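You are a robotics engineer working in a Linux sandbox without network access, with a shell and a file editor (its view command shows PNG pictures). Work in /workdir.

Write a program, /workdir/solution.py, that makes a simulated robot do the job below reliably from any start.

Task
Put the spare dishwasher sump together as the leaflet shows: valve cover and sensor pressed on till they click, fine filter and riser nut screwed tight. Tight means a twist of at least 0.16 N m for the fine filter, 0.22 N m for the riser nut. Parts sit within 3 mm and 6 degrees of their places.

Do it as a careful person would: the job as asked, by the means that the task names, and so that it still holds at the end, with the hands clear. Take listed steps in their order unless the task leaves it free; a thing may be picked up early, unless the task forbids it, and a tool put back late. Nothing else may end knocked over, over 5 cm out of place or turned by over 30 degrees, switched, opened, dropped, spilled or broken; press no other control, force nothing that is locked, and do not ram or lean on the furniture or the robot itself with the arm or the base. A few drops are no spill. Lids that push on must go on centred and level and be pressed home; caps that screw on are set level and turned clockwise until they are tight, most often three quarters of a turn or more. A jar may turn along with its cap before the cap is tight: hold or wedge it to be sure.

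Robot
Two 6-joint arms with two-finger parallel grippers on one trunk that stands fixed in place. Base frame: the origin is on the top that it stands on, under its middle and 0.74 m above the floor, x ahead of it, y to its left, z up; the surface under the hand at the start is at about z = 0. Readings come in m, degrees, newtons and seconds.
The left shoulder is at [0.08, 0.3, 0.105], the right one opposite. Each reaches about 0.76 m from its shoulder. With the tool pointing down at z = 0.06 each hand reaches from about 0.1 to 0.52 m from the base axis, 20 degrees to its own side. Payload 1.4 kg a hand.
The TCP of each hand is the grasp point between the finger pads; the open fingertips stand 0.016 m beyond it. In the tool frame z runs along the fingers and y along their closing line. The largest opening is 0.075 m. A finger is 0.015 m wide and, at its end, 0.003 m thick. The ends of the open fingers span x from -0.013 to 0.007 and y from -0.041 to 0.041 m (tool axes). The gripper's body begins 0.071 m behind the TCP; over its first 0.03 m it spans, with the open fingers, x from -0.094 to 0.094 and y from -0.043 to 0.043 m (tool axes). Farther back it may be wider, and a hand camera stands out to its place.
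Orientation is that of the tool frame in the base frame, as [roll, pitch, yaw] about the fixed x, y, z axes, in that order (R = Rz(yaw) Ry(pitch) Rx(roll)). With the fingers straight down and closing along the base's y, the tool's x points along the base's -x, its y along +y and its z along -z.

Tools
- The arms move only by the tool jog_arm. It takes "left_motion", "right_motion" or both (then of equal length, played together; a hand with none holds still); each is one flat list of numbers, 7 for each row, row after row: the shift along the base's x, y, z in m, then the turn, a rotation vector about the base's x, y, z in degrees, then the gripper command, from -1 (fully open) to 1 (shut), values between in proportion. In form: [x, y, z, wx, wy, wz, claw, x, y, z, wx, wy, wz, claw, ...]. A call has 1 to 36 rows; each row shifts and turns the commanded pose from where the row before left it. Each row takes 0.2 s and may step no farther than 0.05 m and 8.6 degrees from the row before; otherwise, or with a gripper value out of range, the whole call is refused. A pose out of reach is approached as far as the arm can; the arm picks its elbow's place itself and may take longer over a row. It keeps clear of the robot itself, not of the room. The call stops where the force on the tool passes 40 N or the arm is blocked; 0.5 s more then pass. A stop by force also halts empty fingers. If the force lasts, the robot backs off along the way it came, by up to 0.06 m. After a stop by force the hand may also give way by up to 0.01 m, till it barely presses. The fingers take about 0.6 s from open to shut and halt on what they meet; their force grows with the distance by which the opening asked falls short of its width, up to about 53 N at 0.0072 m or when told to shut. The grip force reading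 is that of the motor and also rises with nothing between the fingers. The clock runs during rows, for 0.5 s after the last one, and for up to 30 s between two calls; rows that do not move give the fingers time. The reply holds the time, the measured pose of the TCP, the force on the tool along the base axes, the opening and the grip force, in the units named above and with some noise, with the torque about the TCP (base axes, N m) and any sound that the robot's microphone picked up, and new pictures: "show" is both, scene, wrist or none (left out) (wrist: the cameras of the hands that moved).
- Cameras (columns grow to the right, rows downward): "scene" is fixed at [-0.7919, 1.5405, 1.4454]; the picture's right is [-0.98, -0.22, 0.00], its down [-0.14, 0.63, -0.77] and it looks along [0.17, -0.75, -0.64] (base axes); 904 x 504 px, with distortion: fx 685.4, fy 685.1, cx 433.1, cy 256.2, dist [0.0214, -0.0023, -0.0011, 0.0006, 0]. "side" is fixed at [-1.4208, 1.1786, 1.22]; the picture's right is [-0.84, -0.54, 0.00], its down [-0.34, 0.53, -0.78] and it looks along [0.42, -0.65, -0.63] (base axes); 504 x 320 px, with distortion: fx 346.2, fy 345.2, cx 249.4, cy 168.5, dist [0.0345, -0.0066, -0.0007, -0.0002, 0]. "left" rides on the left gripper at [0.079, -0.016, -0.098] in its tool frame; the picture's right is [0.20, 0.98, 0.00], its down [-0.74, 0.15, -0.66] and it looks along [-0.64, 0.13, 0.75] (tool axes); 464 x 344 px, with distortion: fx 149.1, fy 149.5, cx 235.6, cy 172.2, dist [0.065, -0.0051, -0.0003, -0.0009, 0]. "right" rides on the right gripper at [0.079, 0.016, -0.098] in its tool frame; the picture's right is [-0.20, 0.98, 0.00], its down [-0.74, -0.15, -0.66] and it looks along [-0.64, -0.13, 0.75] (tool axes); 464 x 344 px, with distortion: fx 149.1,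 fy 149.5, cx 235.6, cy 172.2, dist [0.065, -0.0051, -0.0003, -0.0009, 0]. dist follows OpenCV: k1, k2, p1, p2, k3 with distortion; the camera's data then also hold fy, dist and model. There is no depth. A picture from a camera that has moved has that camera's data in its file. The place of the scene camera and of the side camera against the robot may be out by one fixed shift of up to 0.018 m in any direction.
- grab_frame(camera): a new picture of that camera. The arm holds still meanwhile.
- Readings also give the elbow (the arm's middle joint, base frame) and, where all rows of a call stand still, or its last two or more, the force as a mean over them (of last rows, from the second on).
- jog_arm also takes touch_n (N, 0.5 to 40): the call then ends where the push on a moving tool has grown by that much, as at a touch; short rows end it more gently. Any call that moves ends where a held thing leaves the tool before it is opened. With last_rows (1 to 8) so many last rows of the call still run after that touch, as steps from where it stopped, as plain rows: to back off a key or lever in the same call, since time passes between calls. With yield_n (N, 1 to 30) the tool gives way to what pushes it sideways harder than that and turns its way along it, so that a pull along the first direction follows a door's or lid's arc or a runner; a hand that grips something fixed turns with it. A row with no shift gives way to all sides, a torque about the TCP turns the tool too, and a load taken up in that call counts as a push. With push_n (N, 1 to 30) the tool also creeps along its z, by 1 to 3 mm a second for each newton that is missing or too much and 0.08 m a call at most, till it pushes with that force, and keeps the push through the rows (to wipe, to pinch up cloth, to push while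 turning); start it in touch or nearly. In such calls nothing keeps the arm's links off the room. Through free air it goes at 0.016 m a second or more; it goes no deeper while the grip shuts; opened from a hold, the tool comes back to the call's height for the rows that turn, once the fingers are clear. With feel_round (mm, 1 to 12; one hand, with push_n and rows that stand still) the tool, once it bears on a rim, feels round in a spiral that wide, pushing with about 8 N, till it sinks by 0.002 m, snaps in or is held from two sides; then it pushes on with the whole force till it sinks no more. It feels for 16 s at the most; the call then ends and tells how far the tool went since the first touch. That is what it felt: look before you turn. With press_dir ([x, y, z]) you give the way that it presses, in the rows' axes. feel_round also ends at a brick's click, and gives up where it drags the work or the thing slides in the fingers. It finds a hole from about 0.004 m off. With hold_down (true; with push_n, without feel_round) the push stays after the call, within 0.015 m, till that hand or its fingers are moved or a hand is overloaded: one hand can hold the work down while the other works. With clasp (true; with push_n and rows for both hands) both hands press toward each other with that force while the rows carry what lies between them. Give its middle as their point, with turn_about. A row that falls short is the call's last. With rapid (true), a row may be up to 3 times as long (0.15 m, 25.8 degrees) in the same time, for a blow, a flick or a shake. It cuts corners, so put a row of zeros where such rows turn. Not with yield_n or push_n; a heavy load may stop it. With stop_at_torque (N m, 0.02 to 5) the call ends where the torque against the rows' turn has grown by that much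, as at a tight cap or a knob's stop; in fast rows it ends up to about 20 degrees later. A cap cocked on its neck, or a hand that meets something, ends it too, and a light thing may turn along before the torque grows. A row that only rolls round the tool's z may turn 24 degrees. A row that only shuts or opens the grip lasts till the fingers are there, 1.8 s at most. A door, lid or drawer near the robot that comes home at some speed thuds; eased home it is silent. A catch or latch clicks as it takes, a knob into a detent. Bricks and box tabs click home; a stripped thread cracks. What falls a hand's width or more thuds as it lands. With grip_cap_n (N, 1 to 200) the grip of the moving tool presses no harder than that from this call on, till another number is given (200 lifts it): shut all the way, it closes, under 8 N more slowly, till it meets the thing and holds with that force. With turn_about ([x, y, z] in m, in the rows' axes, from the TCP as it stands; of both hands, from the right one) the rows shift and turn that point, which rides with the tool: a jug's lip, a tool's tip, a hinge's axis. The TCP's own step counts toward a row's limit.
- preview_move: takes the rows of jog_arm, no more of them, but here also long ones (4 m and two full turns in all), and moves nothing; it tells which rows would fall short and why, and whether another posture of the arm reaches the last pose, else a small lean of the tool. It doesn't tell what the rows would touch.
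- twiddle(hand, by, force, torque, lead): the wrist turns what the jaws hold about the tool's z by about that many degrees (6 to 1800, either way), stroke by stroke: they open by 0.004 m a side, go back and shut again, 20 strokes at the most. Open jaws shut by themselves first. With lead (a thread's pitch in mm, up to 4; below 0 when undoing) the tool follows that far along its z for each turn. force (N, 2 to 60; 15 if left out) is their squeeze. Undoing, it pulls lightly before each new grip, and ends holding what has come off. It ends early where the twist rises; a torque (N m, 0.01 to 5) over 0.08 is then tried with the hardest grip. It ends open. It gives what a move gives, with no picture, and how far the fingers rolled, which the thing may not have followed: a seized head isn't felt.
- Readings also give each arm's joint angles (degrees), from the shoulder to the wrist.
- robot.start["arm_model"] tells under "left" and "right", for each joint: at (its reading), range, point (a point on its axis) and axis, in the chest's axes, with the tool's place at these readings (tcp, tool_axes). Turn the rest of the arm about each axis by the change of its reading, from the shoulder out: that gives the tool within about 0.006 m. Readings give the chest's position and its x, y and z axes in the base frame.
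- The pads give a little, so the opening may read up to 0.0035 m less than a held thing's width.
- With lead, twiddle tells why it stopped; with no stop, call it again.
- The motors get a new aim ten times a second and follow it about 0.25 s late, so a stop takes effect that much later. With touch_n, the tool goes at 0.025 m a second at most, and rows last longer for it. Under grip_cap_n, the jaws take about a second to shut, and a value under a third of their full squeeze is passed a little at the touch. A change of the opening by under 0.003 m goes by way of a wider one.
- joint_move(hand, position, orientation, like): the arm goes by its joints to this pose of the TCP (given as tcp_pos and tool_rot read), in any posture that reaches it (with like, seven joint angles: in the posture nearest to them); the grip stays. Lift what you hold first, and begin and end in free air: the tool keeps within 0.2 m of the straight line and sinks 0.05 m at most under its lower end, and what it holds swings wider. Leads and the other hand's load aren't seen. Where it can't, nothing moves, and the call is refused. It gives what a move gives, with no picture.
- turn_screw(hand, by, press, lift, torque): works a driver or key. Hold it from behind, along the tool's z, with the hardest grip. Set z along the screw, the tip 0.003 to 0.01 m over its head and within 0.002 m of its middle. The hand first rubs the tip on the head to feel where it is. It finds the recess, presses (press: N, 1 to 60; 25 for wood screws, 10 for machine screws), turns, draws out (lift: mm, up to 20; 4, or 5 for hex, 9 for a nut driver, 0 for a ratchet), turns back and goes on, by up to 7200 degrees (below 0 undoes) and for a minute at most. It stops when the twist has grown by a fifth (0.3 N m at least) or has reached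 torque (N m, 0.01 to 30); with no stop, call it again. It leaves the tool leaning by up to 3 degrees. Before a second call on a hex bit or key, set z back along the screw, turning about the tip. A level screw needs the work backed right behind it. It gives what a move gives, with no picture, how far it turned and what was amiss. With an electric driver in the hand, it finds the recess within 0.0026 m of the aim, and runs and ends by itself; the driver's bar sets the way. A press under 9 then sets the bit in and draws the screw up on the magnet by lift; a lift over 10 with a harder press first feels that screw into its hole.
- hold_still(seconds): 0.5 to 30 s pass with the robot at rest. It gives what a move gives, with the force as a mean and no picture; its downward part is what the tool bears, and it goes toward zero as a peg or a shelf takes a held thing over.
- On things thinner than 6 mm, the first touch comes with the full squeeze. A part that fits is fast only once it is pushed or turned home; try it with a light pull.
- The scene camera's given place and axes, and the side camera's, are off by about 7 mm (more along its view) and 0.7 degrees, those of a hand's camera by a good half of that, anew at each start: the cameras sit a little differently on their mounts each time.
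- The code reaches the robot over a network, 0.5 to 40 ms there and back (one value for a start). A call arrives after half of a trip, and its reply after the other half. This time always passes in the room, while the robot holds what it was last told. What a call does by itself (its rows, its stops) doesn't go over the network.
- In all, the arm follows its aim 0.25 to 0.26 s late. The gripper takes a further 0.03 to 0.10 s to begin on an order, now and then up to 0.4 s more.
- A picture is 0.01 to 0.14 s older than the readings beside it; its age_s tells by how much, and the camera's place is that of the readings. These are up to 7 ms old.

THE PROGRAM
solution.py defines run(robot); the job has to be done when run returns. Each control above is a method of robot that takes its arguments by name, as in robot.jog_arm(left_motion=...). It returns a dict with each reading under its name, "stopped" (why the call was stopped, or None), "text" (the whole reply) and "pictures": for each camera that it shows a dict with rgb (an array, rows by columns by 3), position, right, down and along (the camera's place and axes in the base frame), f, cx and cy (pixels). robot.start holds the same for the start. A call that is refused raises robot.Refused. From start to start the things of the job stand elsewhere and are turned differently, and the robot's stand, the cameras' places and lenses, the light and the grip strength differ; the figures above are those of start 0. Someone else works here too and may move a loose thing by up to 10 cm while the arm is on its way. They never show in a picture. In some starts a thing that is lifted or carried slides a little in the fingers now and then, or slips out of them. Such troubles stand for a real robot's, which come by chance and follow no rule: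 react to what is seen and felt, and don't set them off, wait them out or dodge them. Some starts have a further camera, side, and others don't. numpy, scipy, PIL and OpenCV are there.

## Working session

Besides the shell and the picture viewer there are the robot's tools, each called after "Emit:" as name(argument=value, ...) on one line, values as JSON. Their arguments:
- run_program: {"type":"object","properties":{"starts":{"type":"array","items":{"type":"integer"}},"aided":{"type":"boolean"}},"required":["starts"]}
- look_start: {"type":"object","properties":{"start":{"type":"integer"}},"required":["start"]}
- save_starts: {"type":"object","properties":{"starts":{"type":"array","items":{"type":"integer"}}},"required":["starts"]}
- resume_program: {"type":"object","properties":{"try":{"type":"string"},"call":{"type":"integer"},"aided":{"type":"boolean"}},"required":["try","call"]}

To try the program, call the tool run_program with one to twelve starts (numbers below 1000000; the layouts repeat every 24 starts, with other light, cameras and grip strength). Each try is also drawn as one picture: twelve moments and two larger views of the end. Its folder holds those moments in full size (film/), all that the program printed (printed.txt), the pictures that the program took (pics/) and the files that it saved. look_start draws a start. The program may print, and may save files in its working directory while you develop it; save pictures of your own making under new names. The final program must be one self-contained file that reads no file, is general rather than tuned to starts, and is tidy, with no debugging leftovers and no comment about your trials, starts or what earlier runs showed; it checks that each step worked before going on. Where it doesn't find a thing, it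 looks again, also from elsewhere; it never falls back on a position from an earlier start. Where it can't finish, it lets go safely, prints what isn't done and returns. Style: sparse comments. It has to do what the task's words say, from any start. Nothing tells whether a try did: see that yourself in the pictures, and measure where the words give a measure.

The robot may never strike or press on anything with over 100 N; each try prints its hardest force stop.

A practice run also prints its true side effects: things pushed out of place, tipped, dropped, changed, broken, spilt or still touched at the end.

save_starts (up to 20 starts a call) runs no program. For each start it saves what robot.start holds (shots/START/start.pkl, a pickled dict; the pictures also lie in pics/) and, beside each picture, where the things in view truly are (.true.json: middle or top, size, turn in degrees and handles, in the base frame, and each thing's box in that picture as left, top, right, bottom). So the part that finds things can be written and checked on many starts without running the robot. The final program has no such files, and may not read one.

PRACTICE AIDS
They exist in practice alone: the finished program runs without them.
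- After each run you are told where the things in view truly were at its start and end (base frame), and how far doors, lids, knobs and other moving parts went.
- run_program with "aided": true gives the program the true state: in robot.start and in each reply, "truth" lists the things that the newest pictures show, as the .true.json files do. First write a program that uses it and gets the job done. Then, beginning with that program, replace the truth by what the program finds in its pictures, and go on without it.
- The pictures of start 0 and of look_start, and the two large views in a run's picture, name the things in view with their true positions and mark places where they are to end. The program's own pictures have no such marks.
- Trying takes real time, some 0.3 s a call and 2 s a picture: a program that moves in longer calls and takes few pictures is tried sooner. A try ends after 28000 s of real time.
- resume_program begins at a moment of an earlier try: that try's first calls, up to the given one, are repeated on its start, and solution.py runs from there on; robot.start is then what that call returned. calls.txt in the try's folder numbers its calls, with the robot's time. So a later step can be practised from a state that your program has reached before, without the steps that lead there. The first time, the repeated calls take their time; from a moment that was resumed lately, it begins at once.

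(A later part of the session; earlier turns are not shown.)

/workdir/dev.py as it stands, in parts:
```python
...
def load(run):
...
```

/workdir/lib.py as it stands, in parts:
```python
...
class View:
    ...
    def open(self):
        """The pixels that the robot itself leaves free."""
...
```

```bash
cd /workdir && cat src/70_job.py src/17_parts.py
```

```text
PITCH = 0.003
RAISED = np.eye(6)[2]


class Job(Handler):
    """Puts the parts in their places and makes them fast."""

    def peck(self, arm, rim):
        """Dips the held part at this pose on a rim, and round it, till it goes in."""
        hand = rim @ inv(arm.held)
        self.glide(arm, frame(UP * 0.004) @ hand)
        self.settle(arm, frame(UP * 0.004) @ hand)
        depth = offset(arm.pose, hand)[2] - 0.005
        moves = np.outer([0.4 * depth, 0.75 * depth, depth], RAISED)
        spiral = [0.0003 * np.sqrt(k) * np.array([np.cos(2.4 * k), np.sin(2.4 * k), 0, 0, 0, 0]) for k in range(45)]
        for here, there in zip(spiral, spiral[1:]):
            self.wiggle(arm, moves)
            miss = offset(arm.pose @ arm.held, rim)
            note('peck', 1000 * miss, arm.force)
            deeper = 0.003 * (0.0008 < miss[2] < 0.0028)
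            if deeper:
                self.wiggle(arm, [-deeper * RAISED])
                note('more', 1000 * offset(arm.pose @ arm.held, rim), arm.force)
            if offset(arm.pose @ arm.held, rim)[2] > 0.0028:
                return
            aside = 0.7 * (miss + here) * (1 - RAISED) + there - here
            moves = aside + np.outer(deeper + np.array([0.006, 0.01, 0.01, 0.006, 0.003, 0]), RAISED)
        raise Trouble("it does not go in")

    def put_in(self, part, way):
        arm, goal = way.arm, inv(self.sump) @ way.hand @ inv(way.hold)

        def at(height, sump):
            return sump @ frame(UP * (height - goal[2, 3])) @ goal

        lookout = at(part.entry + 0.008, self.sump) @ inv(arm.held)
        if part is self.plate:
            # the plate would hide the sump from right over it
            aside = arm.reach(frame(-0.07 * self.sump[:3, 0]) @ lookout, way.q)[0]
            lookout = arm.true(np.clip(aside, *(arm.limits + rad([3, -3])).T))
        self.approach(arm, lookout, way.q)
        views = self.inspect(arm, part)
        if not views:
            raise Trouble("it has shifted in the fingers")
        sump = self.sump_in(views, part.shape.at(arm.pose @ arm.held))
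        if part is self.plate:
            self.glide(arm, at(part.entry + 0.008, sump) @ inv(arm.held))
        for rim in part.rims:
            self.peck(arm, at(rim, sump))
        hand = sump @ goal @ inv(arm.held)
        draw = (sump @ goal)[:3, :3] @ part.draw * [1, 1, 0]
        if not part.clicks:
            self.settle(arm, frame(UP * 0.007 - 0.4 * draw) @ hand)
            self.lower(arm, frame(-UP * 0.001 - 0.4 * draw) @ hand)
            note('in', 1000 * offset(hand, arm.pose), arm.force)
        if draw.any():
            drawn = frame(-UP * 0.0005 + draw) @ hand
            self.glide(arm, drawn)
            note('draw', 1000 * offset(hand, arm.pose), arm.force)
            self.wiggle(arm, [offset(drawn, arm.pose) * [0.7, 0.7, 0, 0, 0, 0]])
        self.release(arm, part)
        self.rise(arm, 0.03)
        self.perch(part, self.snap(arm))

    def press(self, part, force):
        """Presses the part with the fingertips, and tells whether they got down to where its top belongs."""
        ring = part is self.seal
        homes, width = part.spins(self.sump @ part.home), 0.024 if ring else part.width / 3
        tips, rise = hand_pose(UP * (part.shape.height + TIP)), part.pose[2, 3] - homes[0, 2, 3] + 0.008 + 0.005 * ring
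        askew = 20 * ring * np.abs(homes[:, :3, 0] @ part.pose[:3, 2])
        way = min(self.ways(part, homes, tips[None], rise, askew, width), key=lambda way: way.cost)
        arm, above = way.arm, frame(UP * rise) @ way.hand
        if way.cost == np.inf:
            raise Trouble(f"no hand can press the {part.name}")
        arm.opening = width
        self.approach(arm, above, way.q)
        self.settle(arm, above)
        home = self.lower(arm, frame(-UP * 0.002 * ring) @ way.hand) < 0.0052
        if force:
            self.jog({arm: arm.still(5)}, push_n=force)
        note('press', 1000 * offset(way.hand, arm.pose), arm.force, self.heard)
        self.glide(arm, frame(UP * 0.025) @ above)
        self.perch(part, self.snap(arm))
        return home

    def arc(self, part):
        """The arm, and the longest clockwise row of postures, that can turn the part in its place."""
        holds = np.array([flat((0, 0, 0), -yaw) for yaw in rad(np.arange(0, 360, 10))]) @ part.holds([0])[0]
        ways, runs = self.ways(part, (self.sump @ part.home)[None], holds), []
        for ring in (ways[:len(holds)], ways[len(holds):]):
            for first in range(len(ring)):
                run = []
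                for way in (ring + ring)[first:first + 13]:
                    if way.cost > 3 or run and np.abs(way.q - run[-1].q).max() > 0.6:
                        break
                    run.append(way)
                runs.append(run)
        return max(runs, key=lambda run: len(run) - sum(way.cost for way in run) / 4)

    def screw(self, part):
        """Turns the part clockwise, stroke by stroke, till fresh grips meet the torque at once."""
        arc = self.arc(part)
        if len(arc) < 4:
            raise Trouble(f"no hand can turn the {part.name}")
        arm, hands, path = arc[0].arm, np.array([way.hand for way in arc]), np.array([way.q for way in arc])
        level, total, stalls = self.lack(part)[2], 0.0, 0
        arm.opening = part.width + PLAY
        self.approach(arm, frame(UP * (level + 0.022)) @ hands[0], path[0])
        for stroke in range(int(16 + 36 * (part.thread + 1) / (len(arc) - 1))):
            start = frame(UP * (max(level - PITCH * total - 0.002, 0) + 0.002)) @ hands
            path = arm.solve(start, path)[0]
            if stroke == 0 and self.lower(arm, start[0]) > 0.005:
                raise Trouble("the fingers do not get round it")
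            self.settle(arm, start[0])
            self.grasp(arm, 60)
            rows = arm.rows(path, 0.2, int(2.5 * len(path)) - 2)
            rows[:, 2] -= 0.002 / len(rows)
            w = arm.width
            stop = self.jog({arm: rows}, stop_at_torque=part.torque + 0.08) or ""
            turned = wrap(hand_yaw(hands[0]) - hand_yaw(arm.pose)) / (2 * np.pi)
            note('stroke', w, round(360 * turned), 1000 * offset(start[0], arm.pose)[:3], arm.force, 100 * arm.torque, stop[:40], self.heard)
            self.spread(arm, part.width + PLAY)
            total, stalls = total + turned, (stalls + 1) * ("torque" in stop and turned < 0.025)
            # the arm's own friction can end a stroke too, so a stall short of the thread's end counts for less
            tight = stalls >= (2 if total > part.thread else 5)
            if tight:
                break
            self.follow(arm, path[int(np.argmin(np.abs(path - arm.q).max(1)))::-1])
        self.rise(arm, 0.03)
        self.perch(part, self.snap(arm))
        return tight

    def lack(self, part):
        """How far the part is shifted, raised and tilted from its place."""
        place = inv(self.sump @ part.home) @ part.pose
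        return np.r_[place[:3, 3], np.arccos(np.clip(place[2, 2], -1, 1))]

    def seated(self, part):
        x, y, rise, tilt = self.lack(part)
        level = tilt < 33 * part.leeway or isinstance(part.shape, Ball)
        return np.hypot(x, y) < 0.0028 and -0.006 < rise < part.leeway and level

    def engaged(self, part):
        x, y, rise, tilt = self.lack(part)
        highest = part.entry - part.home[2, 3] - 0.002
        return np.hypot(x, y) < 0.008 and -0.006 < rise < highest and tilt < (0.13 if part.torque else 0.6)

    def fasten(self, part):
        """Makes the part fast in its place, and tells whether it now sits as it should."""
        if part.torque:
            return self.screw(part) and self.seated(part)
        if part.clicks:
            for force in (12, 17, 24):
                self.press(part, force)
                if "snap" in self.heard or not self.engaged(part):
                    break
        elif part is self.seal:
            return any(self.engaged(part) and self.press(part, 0) and self.seated(part) for _ in range(4))
        return self.seated(part)

    def advance(self, part):
        """Takes the next step with the part, and tells whether it is fitted."""
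        if self.seated(part) or self.engaged(part):
            if self.fasten(part):
                return True
            if part.torque:
                raise Trouble("it does not screw home")
        plan, self.heard = None if self.covered(part) else self.plan(part), ""
        if plan is None:
            self.extract(part)
        elif self.pick(part, plan[0]):
            _, put, final = plan
            self.inspect(put.arm, part)
            (self.put_in if final else self.set_down)(part, put)
        return False

    def let_go(self, part):
        """Empties both hands and lifts them; tells where the part was last."""
        point = self.sump[:3, 3] if part.pose is None else part.middle
        for arm in self.arms:
            if arm.held is not None:
                self.jog({arm: arm.still(4)})
                point = arm.pose[:3, 3]
                if arm.width > 0.002:
                    self.lay_aside(arm, part)
                    return None
                arm.held = arm.load = None
            if arm.opening == 0:
                self.spread(arm, arm.width + 0.009)
        return point

    def recover(self, part):
        point = self.let_go(part)
        self.find_sump()
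        if point is not None:
            self.find(part, point)

    def install(self, part):
        troubles, astray = 0, part.pose is None
        for _ in range(20):
            try:
                if astray:
                    self.recover(part)
                astray, part.done = False, self.advance(part)
            except Trouble as trouble:
                print(f"{part.name}: {trouble}")
                note('TROUBLE', part.name, trouble)
                troubles, astray = troubles + 1, True
                self.setbacks.append(self.aim)
            if part.done:
                part.pose = self.sump @ part.home
                return
            if troubles > 5:
                break
        self.give_up(part)
        raise Trouble(f"the {part.name} could not be fitted")

    def give_up(self, part):
        """Lays the part aside, or failing that lowers it onto whatever is below."""
        with suppress(Trouble):
            self.let_go(part)
        for arm in self.arms:
            if arm.held is not None:
                self.glide(arm, frame(-UP * arm.pose[2, 3]) @ arm.pose, touch_n=7)
                self.release(arm, part)
                self.rise(arm, HOVER)


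def run(robot):
    job = Job(robot)
    try:
        job.survey()
        for part in job.parts:
            job.install(part)
    except (Trouble, robot.Refused) as trouble:
        print(f"Stopped: {trouble}")
    for arm in job.arms:
        try:
            job.park(arm)
        except (Trouble, robot.Refused) as trouble:
            print(f"The {arm.side} arm is not parked: {trouble}")
    left = [part.name for part in job.parts if not part.done]
    print("Not done: " + ", ".join(left) if left else "The sump is assembled.")
# A paint is a range of hues (degrees), a range of colour depths and, if given, the most light.
PLAIN, RED, GREEN = ((0, 360), (0, 0.19)), ((-25, 15), (0.7, 9)), ((115, 170), (0.45, 9))
CLOTHS = {RED: ((-25, 24), (0.17, 9)), GREEN: ((115, 170), (0.17, 9))}
TRAYS = [(((58, 105), (0.13, 0.6)), Shape([Solid((-110, 110), (-100, 100), (0, 4)), *fence((110, 100), (106, 96), (0, 14)),
                                          drum(9.5, (0, 12), -70, -63), drum(8, (0, 7), -70, 61)])),
         (((-150, -105), (0.2, 0.9)), Shape([Solid((-110, 110), (-100, 100), (0, 4)), *fence((110, 100), (106, 96), (0, 16)),
                                              Solid((72, 78), (-75, 75), (0, 12)), Solid((-16, -10), (-75, 75), (0, 12)),
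                                              drum(15, (0, 12), -75, 0)]))]


TOPPLED = 40


class Part:
    """A loose part: its looks, its place in the sump's frame, and how it is held and put in (mm, N, N m, turns)."""

    def __init__(self, name, shape, paint, home, grip, depth, width, entry, rims=(), squeeze=60, rests=(0,),
                 folds=24, drop=0, lean=(0, 0), draw=(0, 0), clicks=False, torque=0, thread=0, leeway=2.8):
        self.name, self.shape, self.paint, self.squeeze, self.rests, self.folds = name, shape, paint, squeeze, rests, folds
        self.home, self.grip = frame(np.array(home) / 1000), frame(np.array(grip) / 1000)
        self.depth, self.width, self.entry, self.leeway = np.array([depth, width, entry, leeway]) / 1000
        self.rims, self.drop = np.array(rims) / 1000, frame(UP * drop / 1000, rot(rad([*lean, 0])))
        self.draw, self.clicks, self.torque, self.thread = np.r_[draw, 0] / 1000, clicks, torque, thread
        self.pose, self.glimpse, self.unseen_at, self.done = None, None, np.zeros(3), False

    @property
    def middle(self):
        return carry(self.pose, UP * self.shape.height / 2)

    @property
    def tilt(self):
        return deg(np.arccos(np.clip(self.pose[2, 2], -1, 1)))

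    def laid(self, spot, yaw, stance):
        """The pose in which the part, in this stance and then turned, rests on this spot."""
        pose = frame(spot, rot(UP * yaw) @ stance) @ frame(-UP * self.shape.height / 2)
        return frame(UP * (spot[2] - carry(pose, self.shape.skin)[:, 2].min())) @ pose

    def holds(self, tilts):
        """Poses of the gripping hand in the part's frame, tilted from its axis; steep ones span its widest step."""
        holds, steep = [], max(tilts) > TOPPLED
        grip = frame(UP * np.mean(max(self.shape.steps.tolist())[1:]) / 1000) if steep else self.grip
        for tilt, yaw in product(tilts, [0] if steep or self.folds > 2 else [90, -90]):
            depth = np.interp(abs(tilt), [0, 35, 60, 90, 130], [self.depth, self.depth - 0.003, 0.003, 0.005, 0.0008])
            depth = max(depth, steep * (self.shape.radius - 0.018))
            holds.append(grip @ hand_pose((0, 0, 0), *rad([yaw, tilt])) @ frame(UP * (depth - TIP)))
        return np.array(holds)

    def spins(self, pose):
        """The poses in which the part is the same to a gripping hand."""
        folds = self.folds if pose[2, 2] > np.cos(rad(TOPPLED)) else 24
        if folds > 2:
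            pose = pose @ flat((0, 0, 0), np.arctan2(pose[2, 1], pose[2, 0] + 1e-6))
        return pose @ np.array([flat((0, 0, 0), 2 * np.pi * k / folds) for k in range(folds)])


def parts():
    red, orange, yellow, green, blue = 0.7 * np.array([(1, -1, 0), (1, 0, -1), (0.3, 0.7, -1), (-1, 1, 0), (-1, 0, 1)])
    seal = Turned([(15.5, 0, 1.4), (16.8, 1.4, 6.3), (15.5, 6.3, 7.7)], red, [circle(11.7, 7, -red)])
    sensor = Turned([(4.6, 0, 7), (8, 7, 17.6), (6.6, 17.6, 19)], green, [circle(3.9, 19, -green)])
    cover = Turned([(14.9, 0, 15), (14, 15, 16)], yellow, [circle(11.5, 0, BRIGHT)])
    plate = Shape([Solid((-57, 57), (-87, 87), (0, 1.9)), Solid((-37.6, -29.8), (-29, 3.4), (0, 19.5))],
                  [oblong(57, 87, 2, BRIGHT, spacing=8), circle(24.5, 2, -BRIGHT, *WELL), circle(12, 2, -BRIGHT, *RISER),
                   *(oblong(a, 16.2, z, -BRIGHT, -33.7, -12.8, 5) for a, z in ((3.9, 2), (3.4, 19.8)))])
    nut = Turned([(17.6, 0, 1), (18.6, 1, 17), (17.6, 17, 18)], ANY, [circle(11.5, 0, BRIGHT), circle(11.5, 18, -BRIGHT)])
    mesh = Turned([(24, 0, 50), (29.6, 50, 52.5), (26.7, 52.5, 67.5)], ANY, [circle(20.4, 67.5, -BRIGHT)])
    strainer = Turned([(17, 0, 2.5), (19, 2.5, 31), (25.2, 31, 33.5)], blue,
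                      [oblong(3.5, 16, z, ANY, spacing=3) for z in (33.6, 50)], [Solid((-3.5, 3.5), (-16, 16), (33.5, 49.9))])
    anyhow = 0, 90, 180
    return [Part("riser seal", seal, RED, (*RISER, 52.7), (0, 14, 3.8), 3, 6, 87, squeeze=12,
                 drop=27.3, lean=(20, 0), draw=(0, 3), leeway=8),
            Part("valve ball", Ball([(7.8, 0, 15.6)], orange), ((43, 72), (0.8, 9)), (*SEAT, 40.2), (0, 0, 7.8), 6, 16, 50,
                 squeeze=30, drop=8.5, leeway=4),
            Part("water sensor", sensor, GREEN, (*SOCKET, 41.3), (0, 0, 13), 5, 16, 47.5, [47.5], 40, anyhow, clicks=True),
            Part("valve cover", cover, ((76, 100), (0.6, 9)), (*SEAT, 42.8), (0, 0, 9), 6, 30, 57, [50.2], 40, anyhow,
                 clicks=True),
            Part("sieve plate", plate, PLAIN, (0, 0, 61.6), (-33.7, -12.8, 12), 8, 9, 83, [82.2], folds=1,
                 drop=6.3, lean=(2.5, -2.5), draw=(-2.5, -2.5), leeway=1.5),
            Part("riser nut", nut, ((0, 360), (0, 0.25), 4.6), (*RISER, 63.6), (0, 0, 10), 7, 37.4, 81, [81], rests=(0, 90),
                 drop=10, torque=0.22, thread=2.97),
            Part("fine filter", mesh, PLAIN, (*WELL, 14.3), (0, 0, 61), 7, 53.4, 63.6, [63.6, 39.7], rests=(0, 84, 180),
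                 drop=3, torque=0.16, thread=0.45),
            Part("coarse strainer", strainer, ((-150, -110), (0.5, 9)), (*WELL, 51.3), (0, 0, 43), 8, 7, 82, [82], 40,
                 (0, 79, 143, 180), folds=2)]
```

```bash
cd /workdir && cat t61.py t88.py t90.py | head -120; python3 t61.py runs/034_start149 200 226 2>&1 | cut -c1-330
```

```text
import pickle,sys,numpy as np
np.set_printoptions(precision=1,suppress=True,linewidth=190)
run=sys.argv[1]; L=pickle.load(open(f'runs/{run}/log.pkl','rb')); C=pickle.load(open(f'runs/{run}/calls.pkl','rb')); base=int(open(f'runs/{run}/base.txt').read())
for n in range(int(sys.argv[2]),int(sys.argv[3])+1):
    r=L[n-base]; c=C[n-base][1]; side='left' if 'left_motion' in c else 'right'
    rows=np.reshape(c[side+'_motion'],(-1,7)); print(n,r['t'],side[0],len(rows),rows[:,:6].sum(0)*[1e3,1e3,1e3,1,1,1],{k:v for k,v in c.items() if 'motion' not in k},'| tcp',1e3*np.array(r[side+'_tcp_pos']),np.array(r[side+'_tool_rot']),'F',np.array(r[side+'_contact_force']),'w %.1f/%.1f'%(1e3*r[side+'_grip_width'],37.5*(1-rows[-1,6])),r[side+'_grip_force'],(r['stopped'] or '')[:60],r.get('heard') or '')
from off import *
np.set_printoptions(precision=1)
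run,side,a,b=sys.argv[1],sys.argv[2],int(sys.argv[3]),int(sys.argv[4])
L=pickle.load(open(f'runs/{run}/log.pkl','rb')); C=pickle.load(open(f'runs/{run}/calls.pkl','rb')); arm=Linkage(L[0],side); T=arm.reading(L[0])
for n in range(1,b+1):
    c=C[n][1]
    if side+'_motion' not in c: continue
    for r in np.reshape(c[side+'_motion'],(-1,7)): T=nudged(T,np.r_[r[:3],rad(r[3:6])])
    odd=''
    if L[n]['stopped'] or 'out of reach' in L[n]['text'] or 'push_n' in c: T=arm.reading(L[n]); odd='reset'
    if n>=a:
        q=arm.angles(L[n]); qc,f=arm.solve(T,q,arm.chain); print(n,odd,deg(q),deg(qc-q),f,1000*offset(arm.reading(L[n]),T))
d,arms=state(run,sorted(int(s.split('_')[-1][:-4]) for s in glob.glob(f'runs/{run}/state_*.pkl'))[0]); report(arms,[type('V',(),{'slop':np.zeros(6)})])
import pickle,glob,sys,numpy as np
rows=[]
for d in sorted(sum([glob.glob(f'runs/{p}_*') for p in sys.argv[1:]],[])):
    try: L=pickle.load(open(d+'/log.pkl','rb')); C=pickle.load(open(d+'/calls.pkl','rb'))
    except Exception: continue
    for n in range(1,len(L)):
        c=C[n][1]
        for s in ('left','right'):
            if s+'_motion' in c and not L[n]['stopped'] and 'push_n' not in c:
                m=np.reshape(c[s+'_motion'],(-1,7))[:,:3].sum(0); a=np.array(L[n][s+'_tcp_pos'])-L[n-1][s+'_tcp_pos']
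                rows.append((min(L[n][s+'_joint angles'][3],L[n-1][s+'_joint angles'][3]),1000*np.linalg.norm(a-m),1000*np.linalg.norm(m),d[5:],n,s[0],'grip_cap_n' in c,np.linalg.norm(L[n][s+'_contact_force'])))
pickle.dump(rows,open('elbow.pkl','wb'))
for lo,hi in ((0,25),(25,30),(30,35),(35,40),(40,45),(45,50),(50,60),(60,80),(80,180)):
    R=[r for r in rows if lo<=r[0]<hi and r[3]!='034_start149']; e=np.array([r[1] for r in R if r[2]<40] or [0]); print(lo,hi,len(R),'grips',sum(r[6] for r in R),'small moves',len(e),np.percentile(e,[50,90,99,100]).round(1),'runs',len({r[3] for r in R}))
for r in rows:
    if r[0]<42 and r[6]: print(r[3:6],r[0])
Traceback (most recent call last):
  File "/workdir/t61.py", line 3, in <module>
    run=sys.argv[1]; L=pickle.load(open(f'runs/{run}/log.pkl','rb')); C=pickle.load(open(f'runs/{run}/calls.pkl','rb')); base=int(open(f'runs/{run}/base.txt').read())
                                   ~~~~^^^^^^^^^^^^^^^^^^^^^^^^^^^^
FileNotFoundError: [Errno 2] No such file or directory: 'runs/runs/034_start149/log.pkl'
```

```bash
cd /workdir && cat exp_common.py exp_run.py mk.sh build.py; cat off.py | head -150
```

```text
import pickle,io,os,traceback,time
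np.set_printoptions(precision=1,suppress=True,linewidth=170)
SPY=[None]
def note(*a):
    s=SPY[0]; line=' '.join([str(s.base+len(s.log)-1)]+[('%.4g'%x if isinstance(x,float) else str(x)) for x in a]); s.notes.append(line)
class Spy:
    """records every call and reply"""
    def __init__(s,robot): s._r=robot; s.start=robot.start; s.Refused=robot.Refused; s.log=[robot.start]; s.calls=[None]; s.notes=[]; s.base=0; SPY[0]=s
    def __getattr__(s,name):
        def call(**k):
            r=getattr(s._r,name)(**k); s.log.append(r); s.calls.append((name,k)); [note('STOP',l) for l in r['text'].split('\n') if 'leant' in l]; return r
        return call
    def save(s):
        pickle.dump(s.log,open('log.pkl','wb')); pickle.dump(s.calls,open('calls.pkl','wb')); open('base.txt','w').write(str(s.base)); open('notes.txt','w').write('\n'.join(s.notes)+'\n')
def keep(S):
    d=dict(S.__dict__); d['views']=[]; d['reply']=None; n=SPY[0].base+len(SPY[0].log)-1
    d['arms']=[a.__dict__ for a in S.arms]; d['parts']=[{k:v for k,v in p.__dict__.items() if k in ('pose','done')} for p in S.parts]; d.pop('plate'); d.pop('seal')
    for k in ('walls','cloths'): d[k]=[h.__dict__ for h in d[k]]
    d['trays']=list(S.trays.values()); d.pop('furniture'); d.pop('aim'); d.pop('setbacks'); d.pop('robot'); d.pop('survey',0); d.pop('install',0)
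    pickle.dump(d,open('state_%d.pkl'%n,'wb')); note('KEEP')
def back(cls,robot,path):
    d=pickle.load(open(path,'rb')); S=cls.__new__(cls); S.__dict__.update(d); S.robot=robot; S.setbacks=[]; S.aim=(None,None)
    def make(c,x): o=c.__new__(c); o.__dict__.update(x); return o
    S.arms=[make(Arm,{'stance':np.eye(3),'cast':colour_cast(pickle.load(open(os.path.dirname(path)+'/log.pkl','rb'))[0]['pictures'][x['side']]) if 'cast' not in x else 0,**x}) for x in d['arms']]; S.parts=parts(); S.plate=S.parts[4]; S.seal=S.parts[0]
    for p,x in zip(S.parts,d['parts']): p.__dict__.update(x)
    S.walls,S.cloths=[[make(Heap,x) for x in d[k]] for k in ('walls','cloths')]; S.trays={t:T for (p,t),T in zip(TRAYS,d['trays'])}
    S.furniture=[drum(45,(0,900))]+[Solid((20,100),(-105,105),(0,8)).at(frame(a.foot*[0,1,0])) for a in S.arms]
    if robot is not None:
        robot.base=int(path.split('_')[-1][:-4]); S.reply=robot.start
        for a in S.arms: a.note(robot.start)
    return S
def sound(S): return S.reply.get('heard')

def tru(S,name):
    for t in S.reply.get('truth',[]):
        if t['name']==name: return {k:t[k] for k in t if k in ('centre','top','tilt','turn','size')}
def extra(S): return [l for l in S.reply['text'].split('\n') if not l.startswith(('left_','right_','t:','chest','truth'))][:6]
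def slid(S,arm,part,pose):
    for t in S.reply.get('truth',[]):
        if t['name']==part.name: return (1000*(np.array(t['centre'])-carry(pose,UP*part.shape.height/2))).round(1),t['tilt']
_run,_advance,_recover,_Job=run,Job.advance,Job.recover,Job
def _adv(S,part):
    keep(S); return _advance(S,part)
def _rec(S,part):
    keep(S); return _recover(S,part)
Job.advance,Job.recover=_adv,_rec
RESUME=None
def run(robot):
    global Job
    robot=Spy(robot); t0=time.time()
    try:
        if robot.start['t']>1:
            def miss(f):
                q=[a['q'] for a in pickle.load(open(f,'rb'))['arms']]; return sum(abs(rad(np.array(robot.start[s+'_joint angles'])[Linkage.JOINTS])-x).sum() for s,x in zip(('left','right'),q))
            S=back(_Job,robot,min(RESUME,key=miss)); S.survey=lambda: None; inst=S.install; S.install=lambda p: p.done or inst(p); Job=lambda r: S
        _run(robot)
    except Exception: print(traceback.format_exc())
    finally: note('END',round(time.time()-t0),round(time.process_time())); robot.save()
#!/bin/bash
# mk.sh [run@call ...] : dev build of the whole program, able to resume from these states
python3 build.py exp_common.py exp_run.py
L=""; for x in "$@"; do f=/workdir/runs/${x%@*}/state_${x#*@}.pkl; [ -f $f ] || echo MISSING $f; L="$L'$f',"; done
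sed -i "s#^RESUME=None#RESUME=[$L]#" solution.py
python3 -m py_compile solution.py
"""python3 build.py [exp.py]: concatenates src/*.py (+ an experiment) into lib.py / solution.py"""
import glob,sys
def text(): return '\n\n\n'.join(open(f).read().strip('\n') for f in sorted(glob.glob('/workdir/src/*.py')))+'\n'
def lib():
    open('/workdir/lib.py','w').write(text())
if __name__=='__main__':
    lib(); t=text()
    for f in sys.argv[1:]: t+='\n\n'+open(f).read()
    open('/workdir/solution.py','w').write(t)
import build; build.lib()
from lib import *
import lib as _lib; _lib.note=_lib.tru=_lib.slid=lambda *a: None
import pickle,sys,time,glob,json,os
np.set_printoptions(precision=4,suppress=True,linewidth=170)
def loadlog(run,upto=999):
    L=pickle.load(open(f'runs/{run}/log.pkl','rb')); arms=[Linkage(L[0],h) for h in ('left','right')]; V=[]
    for i,r in enumerate(L[:upto+1]):
        for a in arms:
            if a.side in r.get('pictures',{}): V.append(View(a,arms,r)); V[-1].i=i
    return L,arms,V
def report(arms,V):
    for a in arms:
        t=a.errors; print(a.side[0],'dq',deg(t[:6]).round(1),'base',(1000*t[6:9]).round(1),deg(t[9:12]).round(2),'sag',deg(t[12:15]).round(2),'mount',(1000*t[15:18]).round(1),deg(t[18:]).round(2))
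    d=np.array([v.slop for v in V]); print('  slop',(1000*d[:,:3].std(0)).round(2),deg(d[:,3:].std(0)).round(3))
def crop(v,P,half,px=480,gamma=0.75,img=None):
    P=np.array(P,float); d=P-v.eye; L=norm(d); z=d/L; x=np.cross(z,UP)
    if norm(x)<0.15: x=-v.pose[:3,0]; x=x-z*(x@z)
    x/=norm(x); y=np.cross(z,x); s=(np.arange(px)-px/2+0.5)/px*2*half
    uv=v.project(P+s[None,:,None]*x+s[:,None,None]*y)
    im=sample(v.colours if img is None else img,uv,cv2.INTER_CUBIC,cv2.BORDER_CONSTANT).clip(0,255)
    eye=v.eye.copy()
    f=lambda Q: (lambda w:(np.stack([w@x,w@y],-1)/(w@z)[...,None]*L/(2*half)*px+px/2-0.5))(np.asarray(Q)-eye)
    return np.ascontiguousarray((255*(im[...,::-1]/255.)**gamma).astype(np.uint8)),f
def dots(im,uv,col=(0,0,255),r=1.2):
    for q in np.reshape(uv,(-1,2)):
        if np.abs(q).max()<5000: cv2.circle(im,tuple((q*16).astype(int)),int(r*16),col,-1,cv2.LINE_AA,4)
def label(im,t): cv2.putText(im,str(t),(2,13),0,0.45,(0,0,255),1); return im
def tile(ims,cols,out='v/a.png'):
    ims=list(ims)
    while len(ims)%cols: ims.append(np.zeros_like(ims[0]))
    cv2.imwrite(out,np.vstack([np.hstack(ims[i:i+cols]) for i in range(0,len(ims),cols)]))
def truth(L,upto=None):
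    D={}
    for r in L[:upto]:
        for t in r.get('truth',[]): D[t['name']]=t
    return D
def cal(run):
    f=f'runs/{run}/cal.pkl'; L,arms,V=loadlog(run)
    if not os.path.exists(f):
        calibrate(arms,V[:20],True)
        for v in V: v.update()
        calibrate(arms,V[:40],False); pickle.dump(([a.errors for a in arms],[v.slop for v in V]),open(f,'wb'))
    E,S=pickle.load(open(f,'rb'))
    for a,e in zip(arms,E): a.errors=e
    for v,s in zip(V,S): v.slop=s; v.update()
    return L,arms,V
def scene(run):
    L,arms,V=cal(run)
    class R: start=L[0]
    S=Scene(R)
    for a,b in zip(S.arms,arms): a.errors=b.errors; a.note(L[-1])
    S.views=V; return L,S
def stored(n):
    S=pickle.load(open(f'runs/008_start{n}/scene.pkl','rb')); S.__class__=Handler; P=parts()
    for a,b in zip(P,S.parts): a.pose=b.pose
    S.parts=P; S.plate=P[4]; return S
def film(run,calls,point,half=0.04,px=260,cols=6,state=None):
    """crops of the hand pictures of these calls round a point (sump frame mm, or 'tcp')"""
    L=pickle.load(open(f'runs/{run}/log.pkl','rb')); st=state or sorted(glob.glob(f'runs/{run}/state_*.pkl'))[0]; d=pickle.load(open(st,'rb')); arms=[]
    for x in d['arms']: a=Arm.__new__(Arm); a.__dict__.update(x); arms.append(a)
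    base=int(open(f'runs/{run}/base.txt').read()) if os.path.exists(f'runs/{run}/base.txt') else 0; ims=[]; V=[]
    for i,r in enumerate(L):
        if i+base in calls:
            for a in arms:
                if a.side in r.get('pictures',{}):
                    v=View(a,arms,r); v.i=i+base; V.append(v); P=carry(v.hand,[0,0,0.01]) if point=='tcp' else carry(d['sump'],np.array(point)/1000); ims.append(label(crop(v,P,half,px)[0],i+base))
    if ims: tile(ims,min(cols,len(ims)))
    return L,V,d
def state(run,n):
    d=pickle.load(open(f'runs/{run}/state_{n}.pkl','rb')); arms=[]
    for x in d['arms']: a=Arm.__new__(Arm); a.__dict__.update(x); arms.append(a)
    return d,arms
def views(run,arms,calls):
    L=pickle.load(open(f'runs/{run}/log.pkl','rb')); base=int(open(f'runs/{run}/base.txt').read()); V=[]
    for i in calls:
        for a in arms:
            if a.side in L[i-base].get('pictures',{}): V.append(View(a,arms,L[i-base])); V[-1].i=i; V[-1].truth={t['name']:t for t in L[i-base].get('truth',[])}
    return V
def overlay(v,items,P,half=0.03,px=500):
    im,f=crop(v,P,half,px)
    for (shape,pose,*scr),col in zip(items,[(0,255,0),(255,0,0),(0,255,255),(255,0,255)]*3):
        dots(im,f(visible_edges(shape,pose,v,scr[0] if scr else ())[1][:,:3]),col)
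    return label(im,v.i)
def handler(path,cls=None):
    import types
    g=dict(vars(_lib)); exec(open('exp_common.py').read(),g); return g['back'](cls or Handler,None,path)
class Replay:
    """answers with the logged replies"""
    class Refused(Exception): pass
    def __init__(s,run): s.L=pickle.load(open(f'runs/{run}/log.pkl','rb')); s.start=s.L[0]; s.i=0
    def jog_arm(s,**k): s.i+=1; return s.L[s.i]
def plan_view(S,extra=(),out='v/a.png',z=0.01,lo=(-0.15,-0.75),hi=(0.7,0.75),step=0.0012,views=None):
    grid=lattice(lo,hi,step,z); im=top_view(views or S.views,grid)[0].clip(0,255).astype(np.uint8)[...,::-1].copy()
    for sol,col in ((S.walls,(255,0,255)),(S.cloths,(0,255,255)),(S.things()+S.furniture,(0,255,0))):
        m=np.zeros(grid.shape[:2],bool)
        for h in (0.002,0.013,0.03): m|=gap(sol,grid*[1,1,0]+UP*h)<0
        im[m&~morphed(m,-1)]=col
    for P,r in extra:
        for p,rr in zip(P,r): cv2.circle(im,(int((p[1]-lo[1])/step),int((p[0]-lo[0])/step)),max(1,int(rr/step)),(255,255,0),1)
    im=np.ascontiguousarray(im[::-1,::-1]); cv2.imwrite(out,im); return im
SURVEYS=['008_start24','026_start25','008_start26','024_start27','025_start28','024_start29','008_start30','025_start31','025_start32','025_start33','025_start34','026_start35','026_start36','026_start37','008_start38','026_start39','026_start40','008_start41']+['026_start%d'%n for n in range(42,48)]
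def surv(run,cls=None):
    """the scene of a run's survey, calibrated, with sump roughly known; S.truth"""
    f=f'runs/{run}/surv.pkl'
    if not os.path.exists(f):
        L=pickle.load(open(f'runs/{run}/log.pkl','rb')); st=sorted(int(s.split('_')[-1][:-4]) for s in glob.glob(f'runs/{run}/state_*.pkl'))
        L=L[:st[0]+1] if st and not run.startswith('008') else L
        class R: start=L[0]
        S=Scene(R); S.views=[View(a,S.arms,r) for r in L for a in S.arms if a.side in r.get('pictures',{})]
        c=f'runs/{run}/cal.pkl'
        if not os.path.exists(c):
            calibrate(S.arms,S.views[:20],True); [v.update() for v in S.views]; calibrate(S.arms,S.views,False); pickle.dump(([a.errors for a in S.arms],[v.slop for v in S.views]),open(c,'wb'))
        E,sl=pickle.load(open(c,'rb'))
        for a,e in zip(S.arms,E): a.errors=e
        for v,s in zip(S.views,sl): v.slop=s; v.update()
        sump=fit(SUMP,search(SUMP,S.views[:20]),S.views[4:20],ON_TABLE).pose
        pickle.dump((L,E,sl,sump),open(f,'wb'))
    L,E,sl,sump=pickle.load(open(f,'rb'))
    class R: start=L[0]
    S=(cls or Job)(R); S.views=[]
    for a,e in zip(S.arms,E): a.errors=e; a.note(L[-1])
    for i,r in enumerate(L):
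        for a in S.arms:
            if a.side in r.get('pictures',{}): S.views.append(View(a,S.arms,r)); S.views[-1].i=i
    for v,s in zip(S.views,sl): v.slop=s; v.update()
    S.sump=sump; S.truth=truth(L); S.first={}
    for r in L[::-1]:
        for t in r.get('truth',[]): S.first[t['name']]=t
    return S
def charted(n,cls=None):
    run=SURVEYS[n]; S=surv(run,cls); P,S.sump,T,H=pickle.load(open(f'runs/{run}/chart.pkl','rb'))
    for p,x in zip(S.parts,P): p.pose=x
    S.trays={t:x for (p,t),x in zip(TRAYS,T)}
    def make(x): o=Heap.__new__(Heap); o.__dict__.update(x); return o
    S.walls,S.cloths=[make(H[0])],[make(h) for h in H[1:]]; S.shift=(np.array(S.truth['spare sump unit']['centre'])-carry(S.sump,[0.0155,0,0.041]))*[1,1,0]
    S.where=lambda p: np.array(S.truth[p.name]['centre'])-S.shift
    return S
```

```bash
cd /workdir && python3 t61.py 034_start149 200 226 2>&1 | cut -c1-300; python3 t88.py 034_start149 left 200 222 | cut -c1-200; python3 t90.py 03 029 028| head -40
```

```text
200 432.5 r 1 [0. 0. 0. 0. 0. 0.] {'show': 'wrist'} | tcp [ 340.6 -103.    80.5] [179.2   0.8 -80.7] F [0.9 0.2 0.8] w 9.9/9.9 0.0  
201 437.9 r 21 [-114.4 -285.1  122.3   11.8  -22.  -128.7] {} | tcp [ 226.6 -388.3  202.1] [179.4  22.4 149.5] F [1.6 0.5 1.2] w 9.9/9.9 0.1  
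202 445.9 l 31 [ 109.5 -579.7 -140.8   10.    23.2 -201.3] {} | tcp [ 330.8 -173.4   70.7] [168.1  -1.8   7.1] F [-2.5  4.3 -0.6] w 42.3/42.0 0.0  
203 446.6 l 1 [0. 0. 0. 0. 0. 0.] {'show': 'wrist'} | tcp [ 331.1 -173.4   71.5] [168.   -1.8   7.1] F [ 1.   0.1 -0.2] w 42.3/42.0 0.1  
204 447.8 l 1 [ 0.2 -3.8 -7.1  1.6  0.7 -0.1] {} | tcp [ 342.7 -199.6   77.4] [163.4  -3.4   7.1] F [-3.5  5.8 -2.9] w 42.3/42.0 0.0  
205 448.8 l 2 [ -7.5  12.6 -13.6   5.1   2.4  -0. ] {} | tcp [ 354.8 -227.7   93.1] [156.6  -6.1   7.6] F [-8.5 16.  -1. ] w 42.3/42.0 0.3  
206 450.1 l 7 [-18.6  37.4 -28.7  10.9   5.5   0. ] {} | tcp [ 351.4 -218.7   71.2] [160.4  -5.5   7.4] F [-8.  15.7 -4.4] w 42.3/42.0 0.2  
207 451.2 l 5 [-15.   28.5 -10.7   7.7   4.5  -0. ] {} | tcp [ 340.7 -203.2   55.2] [165.   -3.    6.8] F [ 0.4 -1.5 -2.1] w 42.3/42.0 0.0  
208 452.0 l 2 [-6.2 15.   1.2  4.   2.   0.1] {} | tcp [ 337.8 -196.7   61.7] [165.7  -2.7   6.6] F [ 0.7 -3.4  0.8] w 42.3/42.0 0.0  
209 453.0 l 5 [ -6.1  15.2 -18.3   5.4   2.5   0.3] {'touch_n': 7} | tcp [ 339.5 -197.6   63.9] [165.   -3.3   6.6] F [0.9 0.8 1. ] w 42.3/42.0 0.1 stopped in row 2 (left hand): the force on the tool changed  
210 454.6 l 5 [ -7.8  16.1 -20.5   6.    3.2   0.4] {} | tcp [ 354.1 -225.8   86.2] [157.7  -6.2   7.7] F [-2.8  5.6  2.4] w 42.3/42.0 0.0  
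211 455.7 l 8 [-22.4  44.3 -42.8  12.8   7.1  -0.1] {} | tcp [ 357.8 -229.7   75.2] [157.4  -7.5   8. ] F [ 1.3 -4.3  0.3] w 42.3/42.0 0.0 stopped in row 4 (left hand): the force on the tool passed i 
212 457.9 l 8 [-26.1  48.2 -31.8  12.9   8.4  -0.2] {} | tcp [ 348.5 -219.7   68.4] [160.2  -4.2   7. ] F [-4.7  7.8 -0.3] w 42.3/42.0 0.0  
213 459.7 l 7 [-16.8  38.2 -25.   10.7   4.7   0.2] {} | tcp [ 340.2 -201.9   49.1] [165.7  -2.6   6.4] F [-0.6 -1.4  2.3] w 42.3/42.0 0.0  
214 461.9 l 2 [0. 0. 0. 0. 0. 0.] {'grip_cap_n': 40} | tcp [ 342.9 -201.4   58.6] [164.9  -3.3   6.9] F [ 1.3 -3.9  5.4] w 0.0/0.0 0.1  
215 463.0 l 2 [0. 0. 0. 0. 0. 0.] {} | tcp [ 341.4 -197.3   57.9] [165.6  -3.1   7. ] F [-2.3  4.8  0.8] w 9.9/9.0 0.4  
216 465.1 l 31 [-120.3  602.7  157.9   -6.6  -24.4  201.6] {} | tcp [ 341.6 -197.2   58.4] [165.6  -3.1   7.1] F [-2.4  3.6  0.2] w 9.9/9.0 0.1  
217 467.2 l 31 [-120.5  602.6  157.4   -7.2  -23.8  201.5] {} | tcp [ 338.3 -195.7   56.8] [166.3  -2.9   6.9] F [ 2.  -3.9  2.3] w 9.9/9.0 0.0  
218 470.1 l 31 [-117.2  601.1  159.    -6.5  -25.5  201.7] {} | tcp [ 335.8 -186.7   54.8] [167.9  -2.    6.8] F [ 2.2 -2.6 -0.6] w 9.9/9.0 0.2  
219 472.0 l 31 [-114.7  592.1  161.    -7.2  -26.6  201.8] {} | tcp [ 334.9 -186.5   58.2] [167.7  -2.    6.8] F [-0.9  1.4 -2.1] w 9.9/9.0 0.1  
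220 474.0 l 31 [-113.8  591.9  157.6   -8.   -25.4  201.7] {} | tcp [ 333.3 -182.3   57.2] [168.5  -1.6   6.8] F [ 2.4 -2.3 -2.2] w 9.9/9.0 0.2  
221 475.9 l 31 [-112.2  587.7  158.6   -5.   -29.3  201.8] {} | tcp [ 333.1 -181.1   62. ] [168.3  -1.7   6.8] F [ 2.3 -4.3 -1.1] w 9.9/9.0 0.0  
222 477.9 l 31 [-112.   586.5  153.8   -5.1  -28.9  201.8] {} | tcp [ 330.1 -177.1   66.4] [168.7  -1.6   6.8] F [ 1.1 -0.2 -2.4] w 9.9/9.0 0.1  
223 479.9 l 31 [-109.   582.5  149.4   -9.2  -25.6  201.7] {} | tcp [ 328.4 -173.7   68.4] [169.1  -1.5   6.8] F [ 0.7 -1.9 -1.3] w 9.9/9.0 0.1  
224 481.8 l 32 [-107.3  579.1  147.4  -10.2  -25.3  201.6] {} | tcp [ 329.4 -174.7   73.1] [168.5  -1.7   6.8] F [-2.   2.8 -3.3] w 9.9/9.0 0.0  
225 483.8 l 31 [-108.3  580.1  142.7   -9.8  -24.8  201.6] {} | tcp [ 326.9 -170.5   77.3] [168.9  -1.5   6.8] F [ 0.4 -1.1 -2. ] w 9.9/9.0 0.0  
226 485.5 l 32 [-105.8  575.9  138.5  -61.    40.6  186.2] {} | tcp [ 328.  -171.5   81.2] [168.2  -1.8   6.8] F [ 0.4 -1.4 -1.7] w 9.9/9.0 0.0  
202  [  63.9   53.3   41.    73.9   87.8 -108.9] [-0.1  0.7 -5.5  4.2 -0.5 -0.1] True [ -0.5  -0.5  18.2 -12.5   2.2  -2.5]
203  [  63.9   53.2   41.    73.9   87.8 -109. ] [-0.   0.8 -5.5  4.2 -0.4 -0.1] True [ -0.8  -0.5  17.4 -10.8   2.4  -2.4]
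204  [  64.    58.1   31.9   73.2   87.8 -109.1] [ 0.   2.8 -8.4 11.7 -0.3  0. ] True [-12.2  21.9   4.4  93.5  52.1  -1.4]
205  [  64.3   60.6   26.2   69.1   88.2 -109. ] [ -0.1  10.7 -21.5  29.6  -0.7   0.1] False [-31.8  62.6 -24.9 293.3 155.1  -0.3]
206 reset [  64.4   61.2   28.7   69.8   88.9 -109. ] [0. 0. 0. 0. 0. 0.] True [0. 0. 0. 0. 0. 0.]
207 reset [  64.4   61.    30.8   73.    88.  -108.9] [0. 0. 0. 0. 0. 0.] True [0. 0. 0. 0. 0. 0.]
208 reset [  64.3   59.3   32.5   73.8   87.8 -109.1] [0. 0. 0. 0. 0. 0.] True [0. 0. 0. 0. 0. 0.]
209 reset [  64.3   58.2   34.4   72.2   88.2 -109.3] [0. 0. 0. 0. 0. 0.] True [0. 0. 0. 0. 0. 0.]
210  [  64.4   61.    26.8   69.2   88.8 -108.9] [-0.1  2.5  0.2 11.9 -0.8 -0. ] True [-22.4  44.3 -42.8 224.1 123.1  -2.2]
211 reset [  64.6   60.5   30.7   65.    90.  -108.9] [0. 0. 0. 0. 0. 0.] True [0. 0. 0. 0. 0. 0.]
212  [  64.3   61.1   29.3   69.5   87.5 -109. ] [-0.   2.4 -2.2 11.5  0.4  0.1] True [-16.8  38.2 -25.  185.9  82.1   3.9]
213 reset [  64.3   61.5   31.2   73.    87.7 -109.4] [0. 0. 0. 0. 0. 0.] True [0. 0. 0. 0. 0. 0.]
214  [  64.2   60.5   31.2   73.    88.2 -109.1] [ 0.1  0.9  0.   0.  -0.5 -0.2] True [-2.7 -0.5 -9.5 12.4 13.7 -8. ]
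215  [  64.1   59.6   32.8   72.9   88.2 -109. ] [ 0.1  1.8 -1.6  0.1 -0.5 -0.3] True [ -1.2  -4.6  -8.8   0.7   8.9 -10.4]
216 reset [  64.1   59.7   32.5   73.1   88.3 -108.9] [0. 0. 0. 0. 0. 0.] True [0. 0. 0. 0. 0. 0.]
217 reset [  64.4   59.7   32.8   73.6   88.3 -108.9] [0. 0. 0. 0. 0. 0.] True [0. 0. 0. 0. 0. 0.]
218 reset [  64.1   58.5   34.9   74.5   87.9 -109.1] [0. 0. 0. 0. 0. 0.] True [0. 0. 0. 0. 0. 0.]
219 reset [  64.1   58.1   35.    74.7   87.9 -109. ] [0. 0. 0. 0. 0. 0.] True [0. 0. 0. 0. 0. 0.]
220 reset [  64.1   57.6   35.9   75.1   87.7 -109.1] [0. 0. 0. 0. 0. 0.] True [0. 0. 0. 0. 0. 0.]
221 reset [  64.    56.9   36.1   75.3   87.8 -109.1] [0. 0. 0. 0. 0. 0.] True [0. 0. 0. 0. 0. 0.]
222 reset [  64.2   55.7   37.4   75.7   87.8 -109. ] [0. 0. 0. 0. 0. 0.] True [0. 0. 0. 0. 0. 0.]
l dq [ 0.  -0.6  0.1  6.   1.5 -1.4] base [14.7 -4.3 -3.7] [ 0.8 -0.2 -0. ] sag [0.1 0.3 0.5] mount [ 2.8 -2.  -5.8] [-0.4  0.2  0. ]
r dq [ 0.1 -0.3  0.7 -0.7  0.7 -0.8] base [-14.7   4.3  -2.7] [-0.  -0.8  0.1] sag [0.1 0.  0.4] mount [-2.4 -1.   7.9] [ 0.1  0.1 -0. ]
  slop [0. 0. 0.] [0. 0. 0.]
0 25 9 grips 0 small moves 2 [2.1 2.6 2.7 2.7] runs 4
25 30 1 grips 0 small moves 1 [3.1 3.1 3.1 3.1] runs 1
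30 35 29 grips 0 small moves 11 [1.  1.7 1.9 1.9] runs 5
35 40 34 grips 0 small moves 16 [1.  3.4 4.9 5.2] runs 4
40 45 55 grips 0 small moves 31 [2.1 4.2 5.6 5.6] runs 6
45 50 186 grips 0 small moves 103 [0.9 5.4 6.6 6.8] runs 11
50 60 233 grips 3 small moves 157 [0.9 2.3 4.4 5.3] runs 14
60 80 712 grips 29 small moves 501 [ 1.2  4.  12.8 24. ] runs 14
80 180 4702 grips 249 small moves 3812 [ 0.8  2.8 12.7 32.4] runs 14
```

```bash
cd /workdir && python3 - <<'E'
import pickle
L=pickle.load(open('runs/034_start149/log.pkl','rb'))
for n in (204,205,206,207,208,211,213,216,217,225,226,227,228,229,230):
    print(n,[l[:400] for l in L[n]['text'].split('\n') if not l.startswith(('left_','right_','t:','chest','truth'))][:4], L[n]['stopped'])
print(L[0]['arm_model']['left']['range'])
E
cat t80.py; cat t30.py
```

```text
204 ["left joints allow a turn about the tool's z of: [0.0, -10.0]"] None
205 ["left joints allow a turn about the tool's z of: [0.0, 0.0]"] None
206 ['left hand out of reach, approached as far as the arm can: row 3 (row 3: joint 4 at its end (1 is at the shoulder); short by 0.009 m and 3.0 degrees)', "left joints allow a turn about the tool's z of: [0.0, 0.0]"] None
207 ['left hand out of reach, approached as far as the arm can: row 3 (row 3: joint 4 at its end (1 is at the shoulder); short by 0.01 m and 3.0 degrees)', "left joints allow a turn about the tool's z of: [0.0, 0.0]"] None
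208 ['left hand out of reach, approached as far as the arm can: row 1 (row 1: joint 4 at its end (1 is at the shoulder); short by 0.003 m and 1.0 degrees)', "left joints allow a turn about the tool's z of: [0.0, 0.0]"] None
211 ["left joints allow a turn about the tool's z of: [0.0, 0.0]", 'stops so far: 1, the hardest at 40 N', 'stopped in row 4 (left hand): the force on the tool passed its limit at 40 N (the readings are from after the stop); the commanded pose is now the measured one'] stopped in row 4 (left hand): the force on the tool passed its limit at 40 N (the readings are from after the stop); the commanded pose is now the measured one
213 ['left hand out of reach, approached as far as the arm can: row 6 (row 6: joint 4 at its end (1 is at the shoulder); short by 0.004 m and 2.0 degrees)', "left joints allow a turn about the tool's z of: [0.0, 0.0]", 'stops so far: 1, the hardest at 40 N'] None
216 ['left hand out of reach, approached as far as the arm can: row 1 (row 1: joint 4 at its end (1 is at the shoulder); short by 0.007 m and 0.0 degrees)', "left joints allow a turn about the tool's z of: [0.0, 0.0]", 'stops so far: 1, the hardest at 40 N'] None
217 ['left hand out of reach, approached as far as the arm can: row 1 (row 1: joint 4 at its end (1 is at the shoulder); short by 0.007 m and 0.0 degrees)', "left joints allow a turn about the tool's z of: [0.0, 0.0]", 'stops so far: 1, the hardest at 40 N'] None
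225 ['left hand out of reach, approached as far as the arm can: row 1 (row 1: joint 4 at its end (1 is at the shoulder); short by 0.008 m and 0.0 degrees)', "left joints allow a turn about the tool's z of: [0.0, 0.0]", 'stops so far: 1, the hardest at 40 N'] None
226 ['left hand out of reach, approached as far as the arm can: row 1 (row 1: joint 4 at its end (1 is at the shoulder); short by 0.008 m and 0.0 degrees)', "left joints allow a turn about the tool's z of: [0.0, 0.0]", 'stops so far: 1, the hardest at 40 N'] None
227 ['left hand out of reach, approached as far as the arm can: row 1 (row 1: joint 4 at its end (1 is at the shoulder); short by 0.008 m and 0.0 degrees)', "left joints allow a turn about the tool's z of: [0.0, 0.0]", 'stops so far: 1, the hardest at 40 N'] None
228 ['left hand out of reach, approached as far as the arm can: row 1 (row 1: joint 4 at its end (1 is at the shoulder); short by 0.009 m and 0.0 degrees)', "left joints allow a turn about the tool's z of: [0.0, 0.0]", 'stops so far: 1, the hardest at 40 N'] None
229 ['left hand out of reach, approached as far as the arm can: row 1 (row 1: joint 4 at its end (1 is at the shoulder); short by 0.008 m and 0.0 degrees)', "left joints allow a turn about the tool's z of: [0.0, 0.0]", 'stops so far: 1, the hardest at 40 N'] None
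230 ["left joints allow a turn about the tool's z of: [70.0, -160.0]", 'stops so far: 2, the hardest at 47 N', 'stopped in row 11 (left hand): the force on the tool passed its limit at 47 N (the readings are from after the stop); the commanded pose is now the measured one'] stopped in row 11 (left hand): the force on the tool passed its limit at 47 N (the readings are from after the stop); the commanded pose is now the measured one
[[-148.0, 173.0], [-88.0, 118.0], [0.0, 0.0], [2.0, 175.0], [-88.0, 88.0], [2.0, 178.0], [-118.0, 118.0]]
import pickle,glob,sys,numpy as np
for d in sorted(sum([glob.glob(f'runs/{p}_*') for p in sys.argv[1:]],[])):
    L=pickle.load(open(d+'/log.pkl','rb')); C=pickle.load(open(d+'/calls.pkl','rb')); out=[]
    for n in range(1,len(L)):
        for k in C[n][1]:
            if 'motion' in k:
                s=k.split('_')[0]; z=L[n-1][s+'_tcp_pos'][2]+np.cumsum(np.reshape(C[n][1][k],(-1,7))[:,2])
                odd='out of reach' in L[n]['text']
                if z.max()>0.27 and L[n-1][s+'_tcp_pos'][2]<0.27 or odd: out.append(f"{n}:{z.max():.2f}"+'!'*odd)
    print(d[5:],*out)
from off import *
import lib; np.set_printoptions(precision=0)
class Done(Exception): pass
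def pick(s,part,way,slide=np.zeros(3)): s.got=(way,slide); raise Done
Job.pick=pick
for n in map(int,sys.argv[1:]):
    S=charted(n); out=[]
    for p in S.parts:
        if p.pose is None: out.append(p.name.split()[1][:4]+':none'); continue
        t0=time.time(); cov=S.covered(p); plan=None if cov else S.plan(p); nm=p.name.split()[1][:4]
        if plan is None:
            try: S.extract(p)
            except Done: w,sl=S.got; out.append(f"{nm}:{'COV' if cov else 'EXTR'}({w.arm.side[0]} c{w.cost:.1f} o{1000*w.opening:.0f} yaw{deg(hand_yaw(w.hand)):.0f} p{deg(np.arcsin(w.hand[2,0])):.0f} {1000*sl[:2]} {time.time()-t0:.0f}s)")
            except Trouble as e: out.append(f'{nm}:IMPOSSIBLE')
        else: out.append(f"{nm}:{plan[0].arm.side[0]}{'' if plan[2] else '+'}{price(plan):.1f}")
        p.pose,p.done=S.sump@p.home,True
    print(n,*out,flush=True)
```

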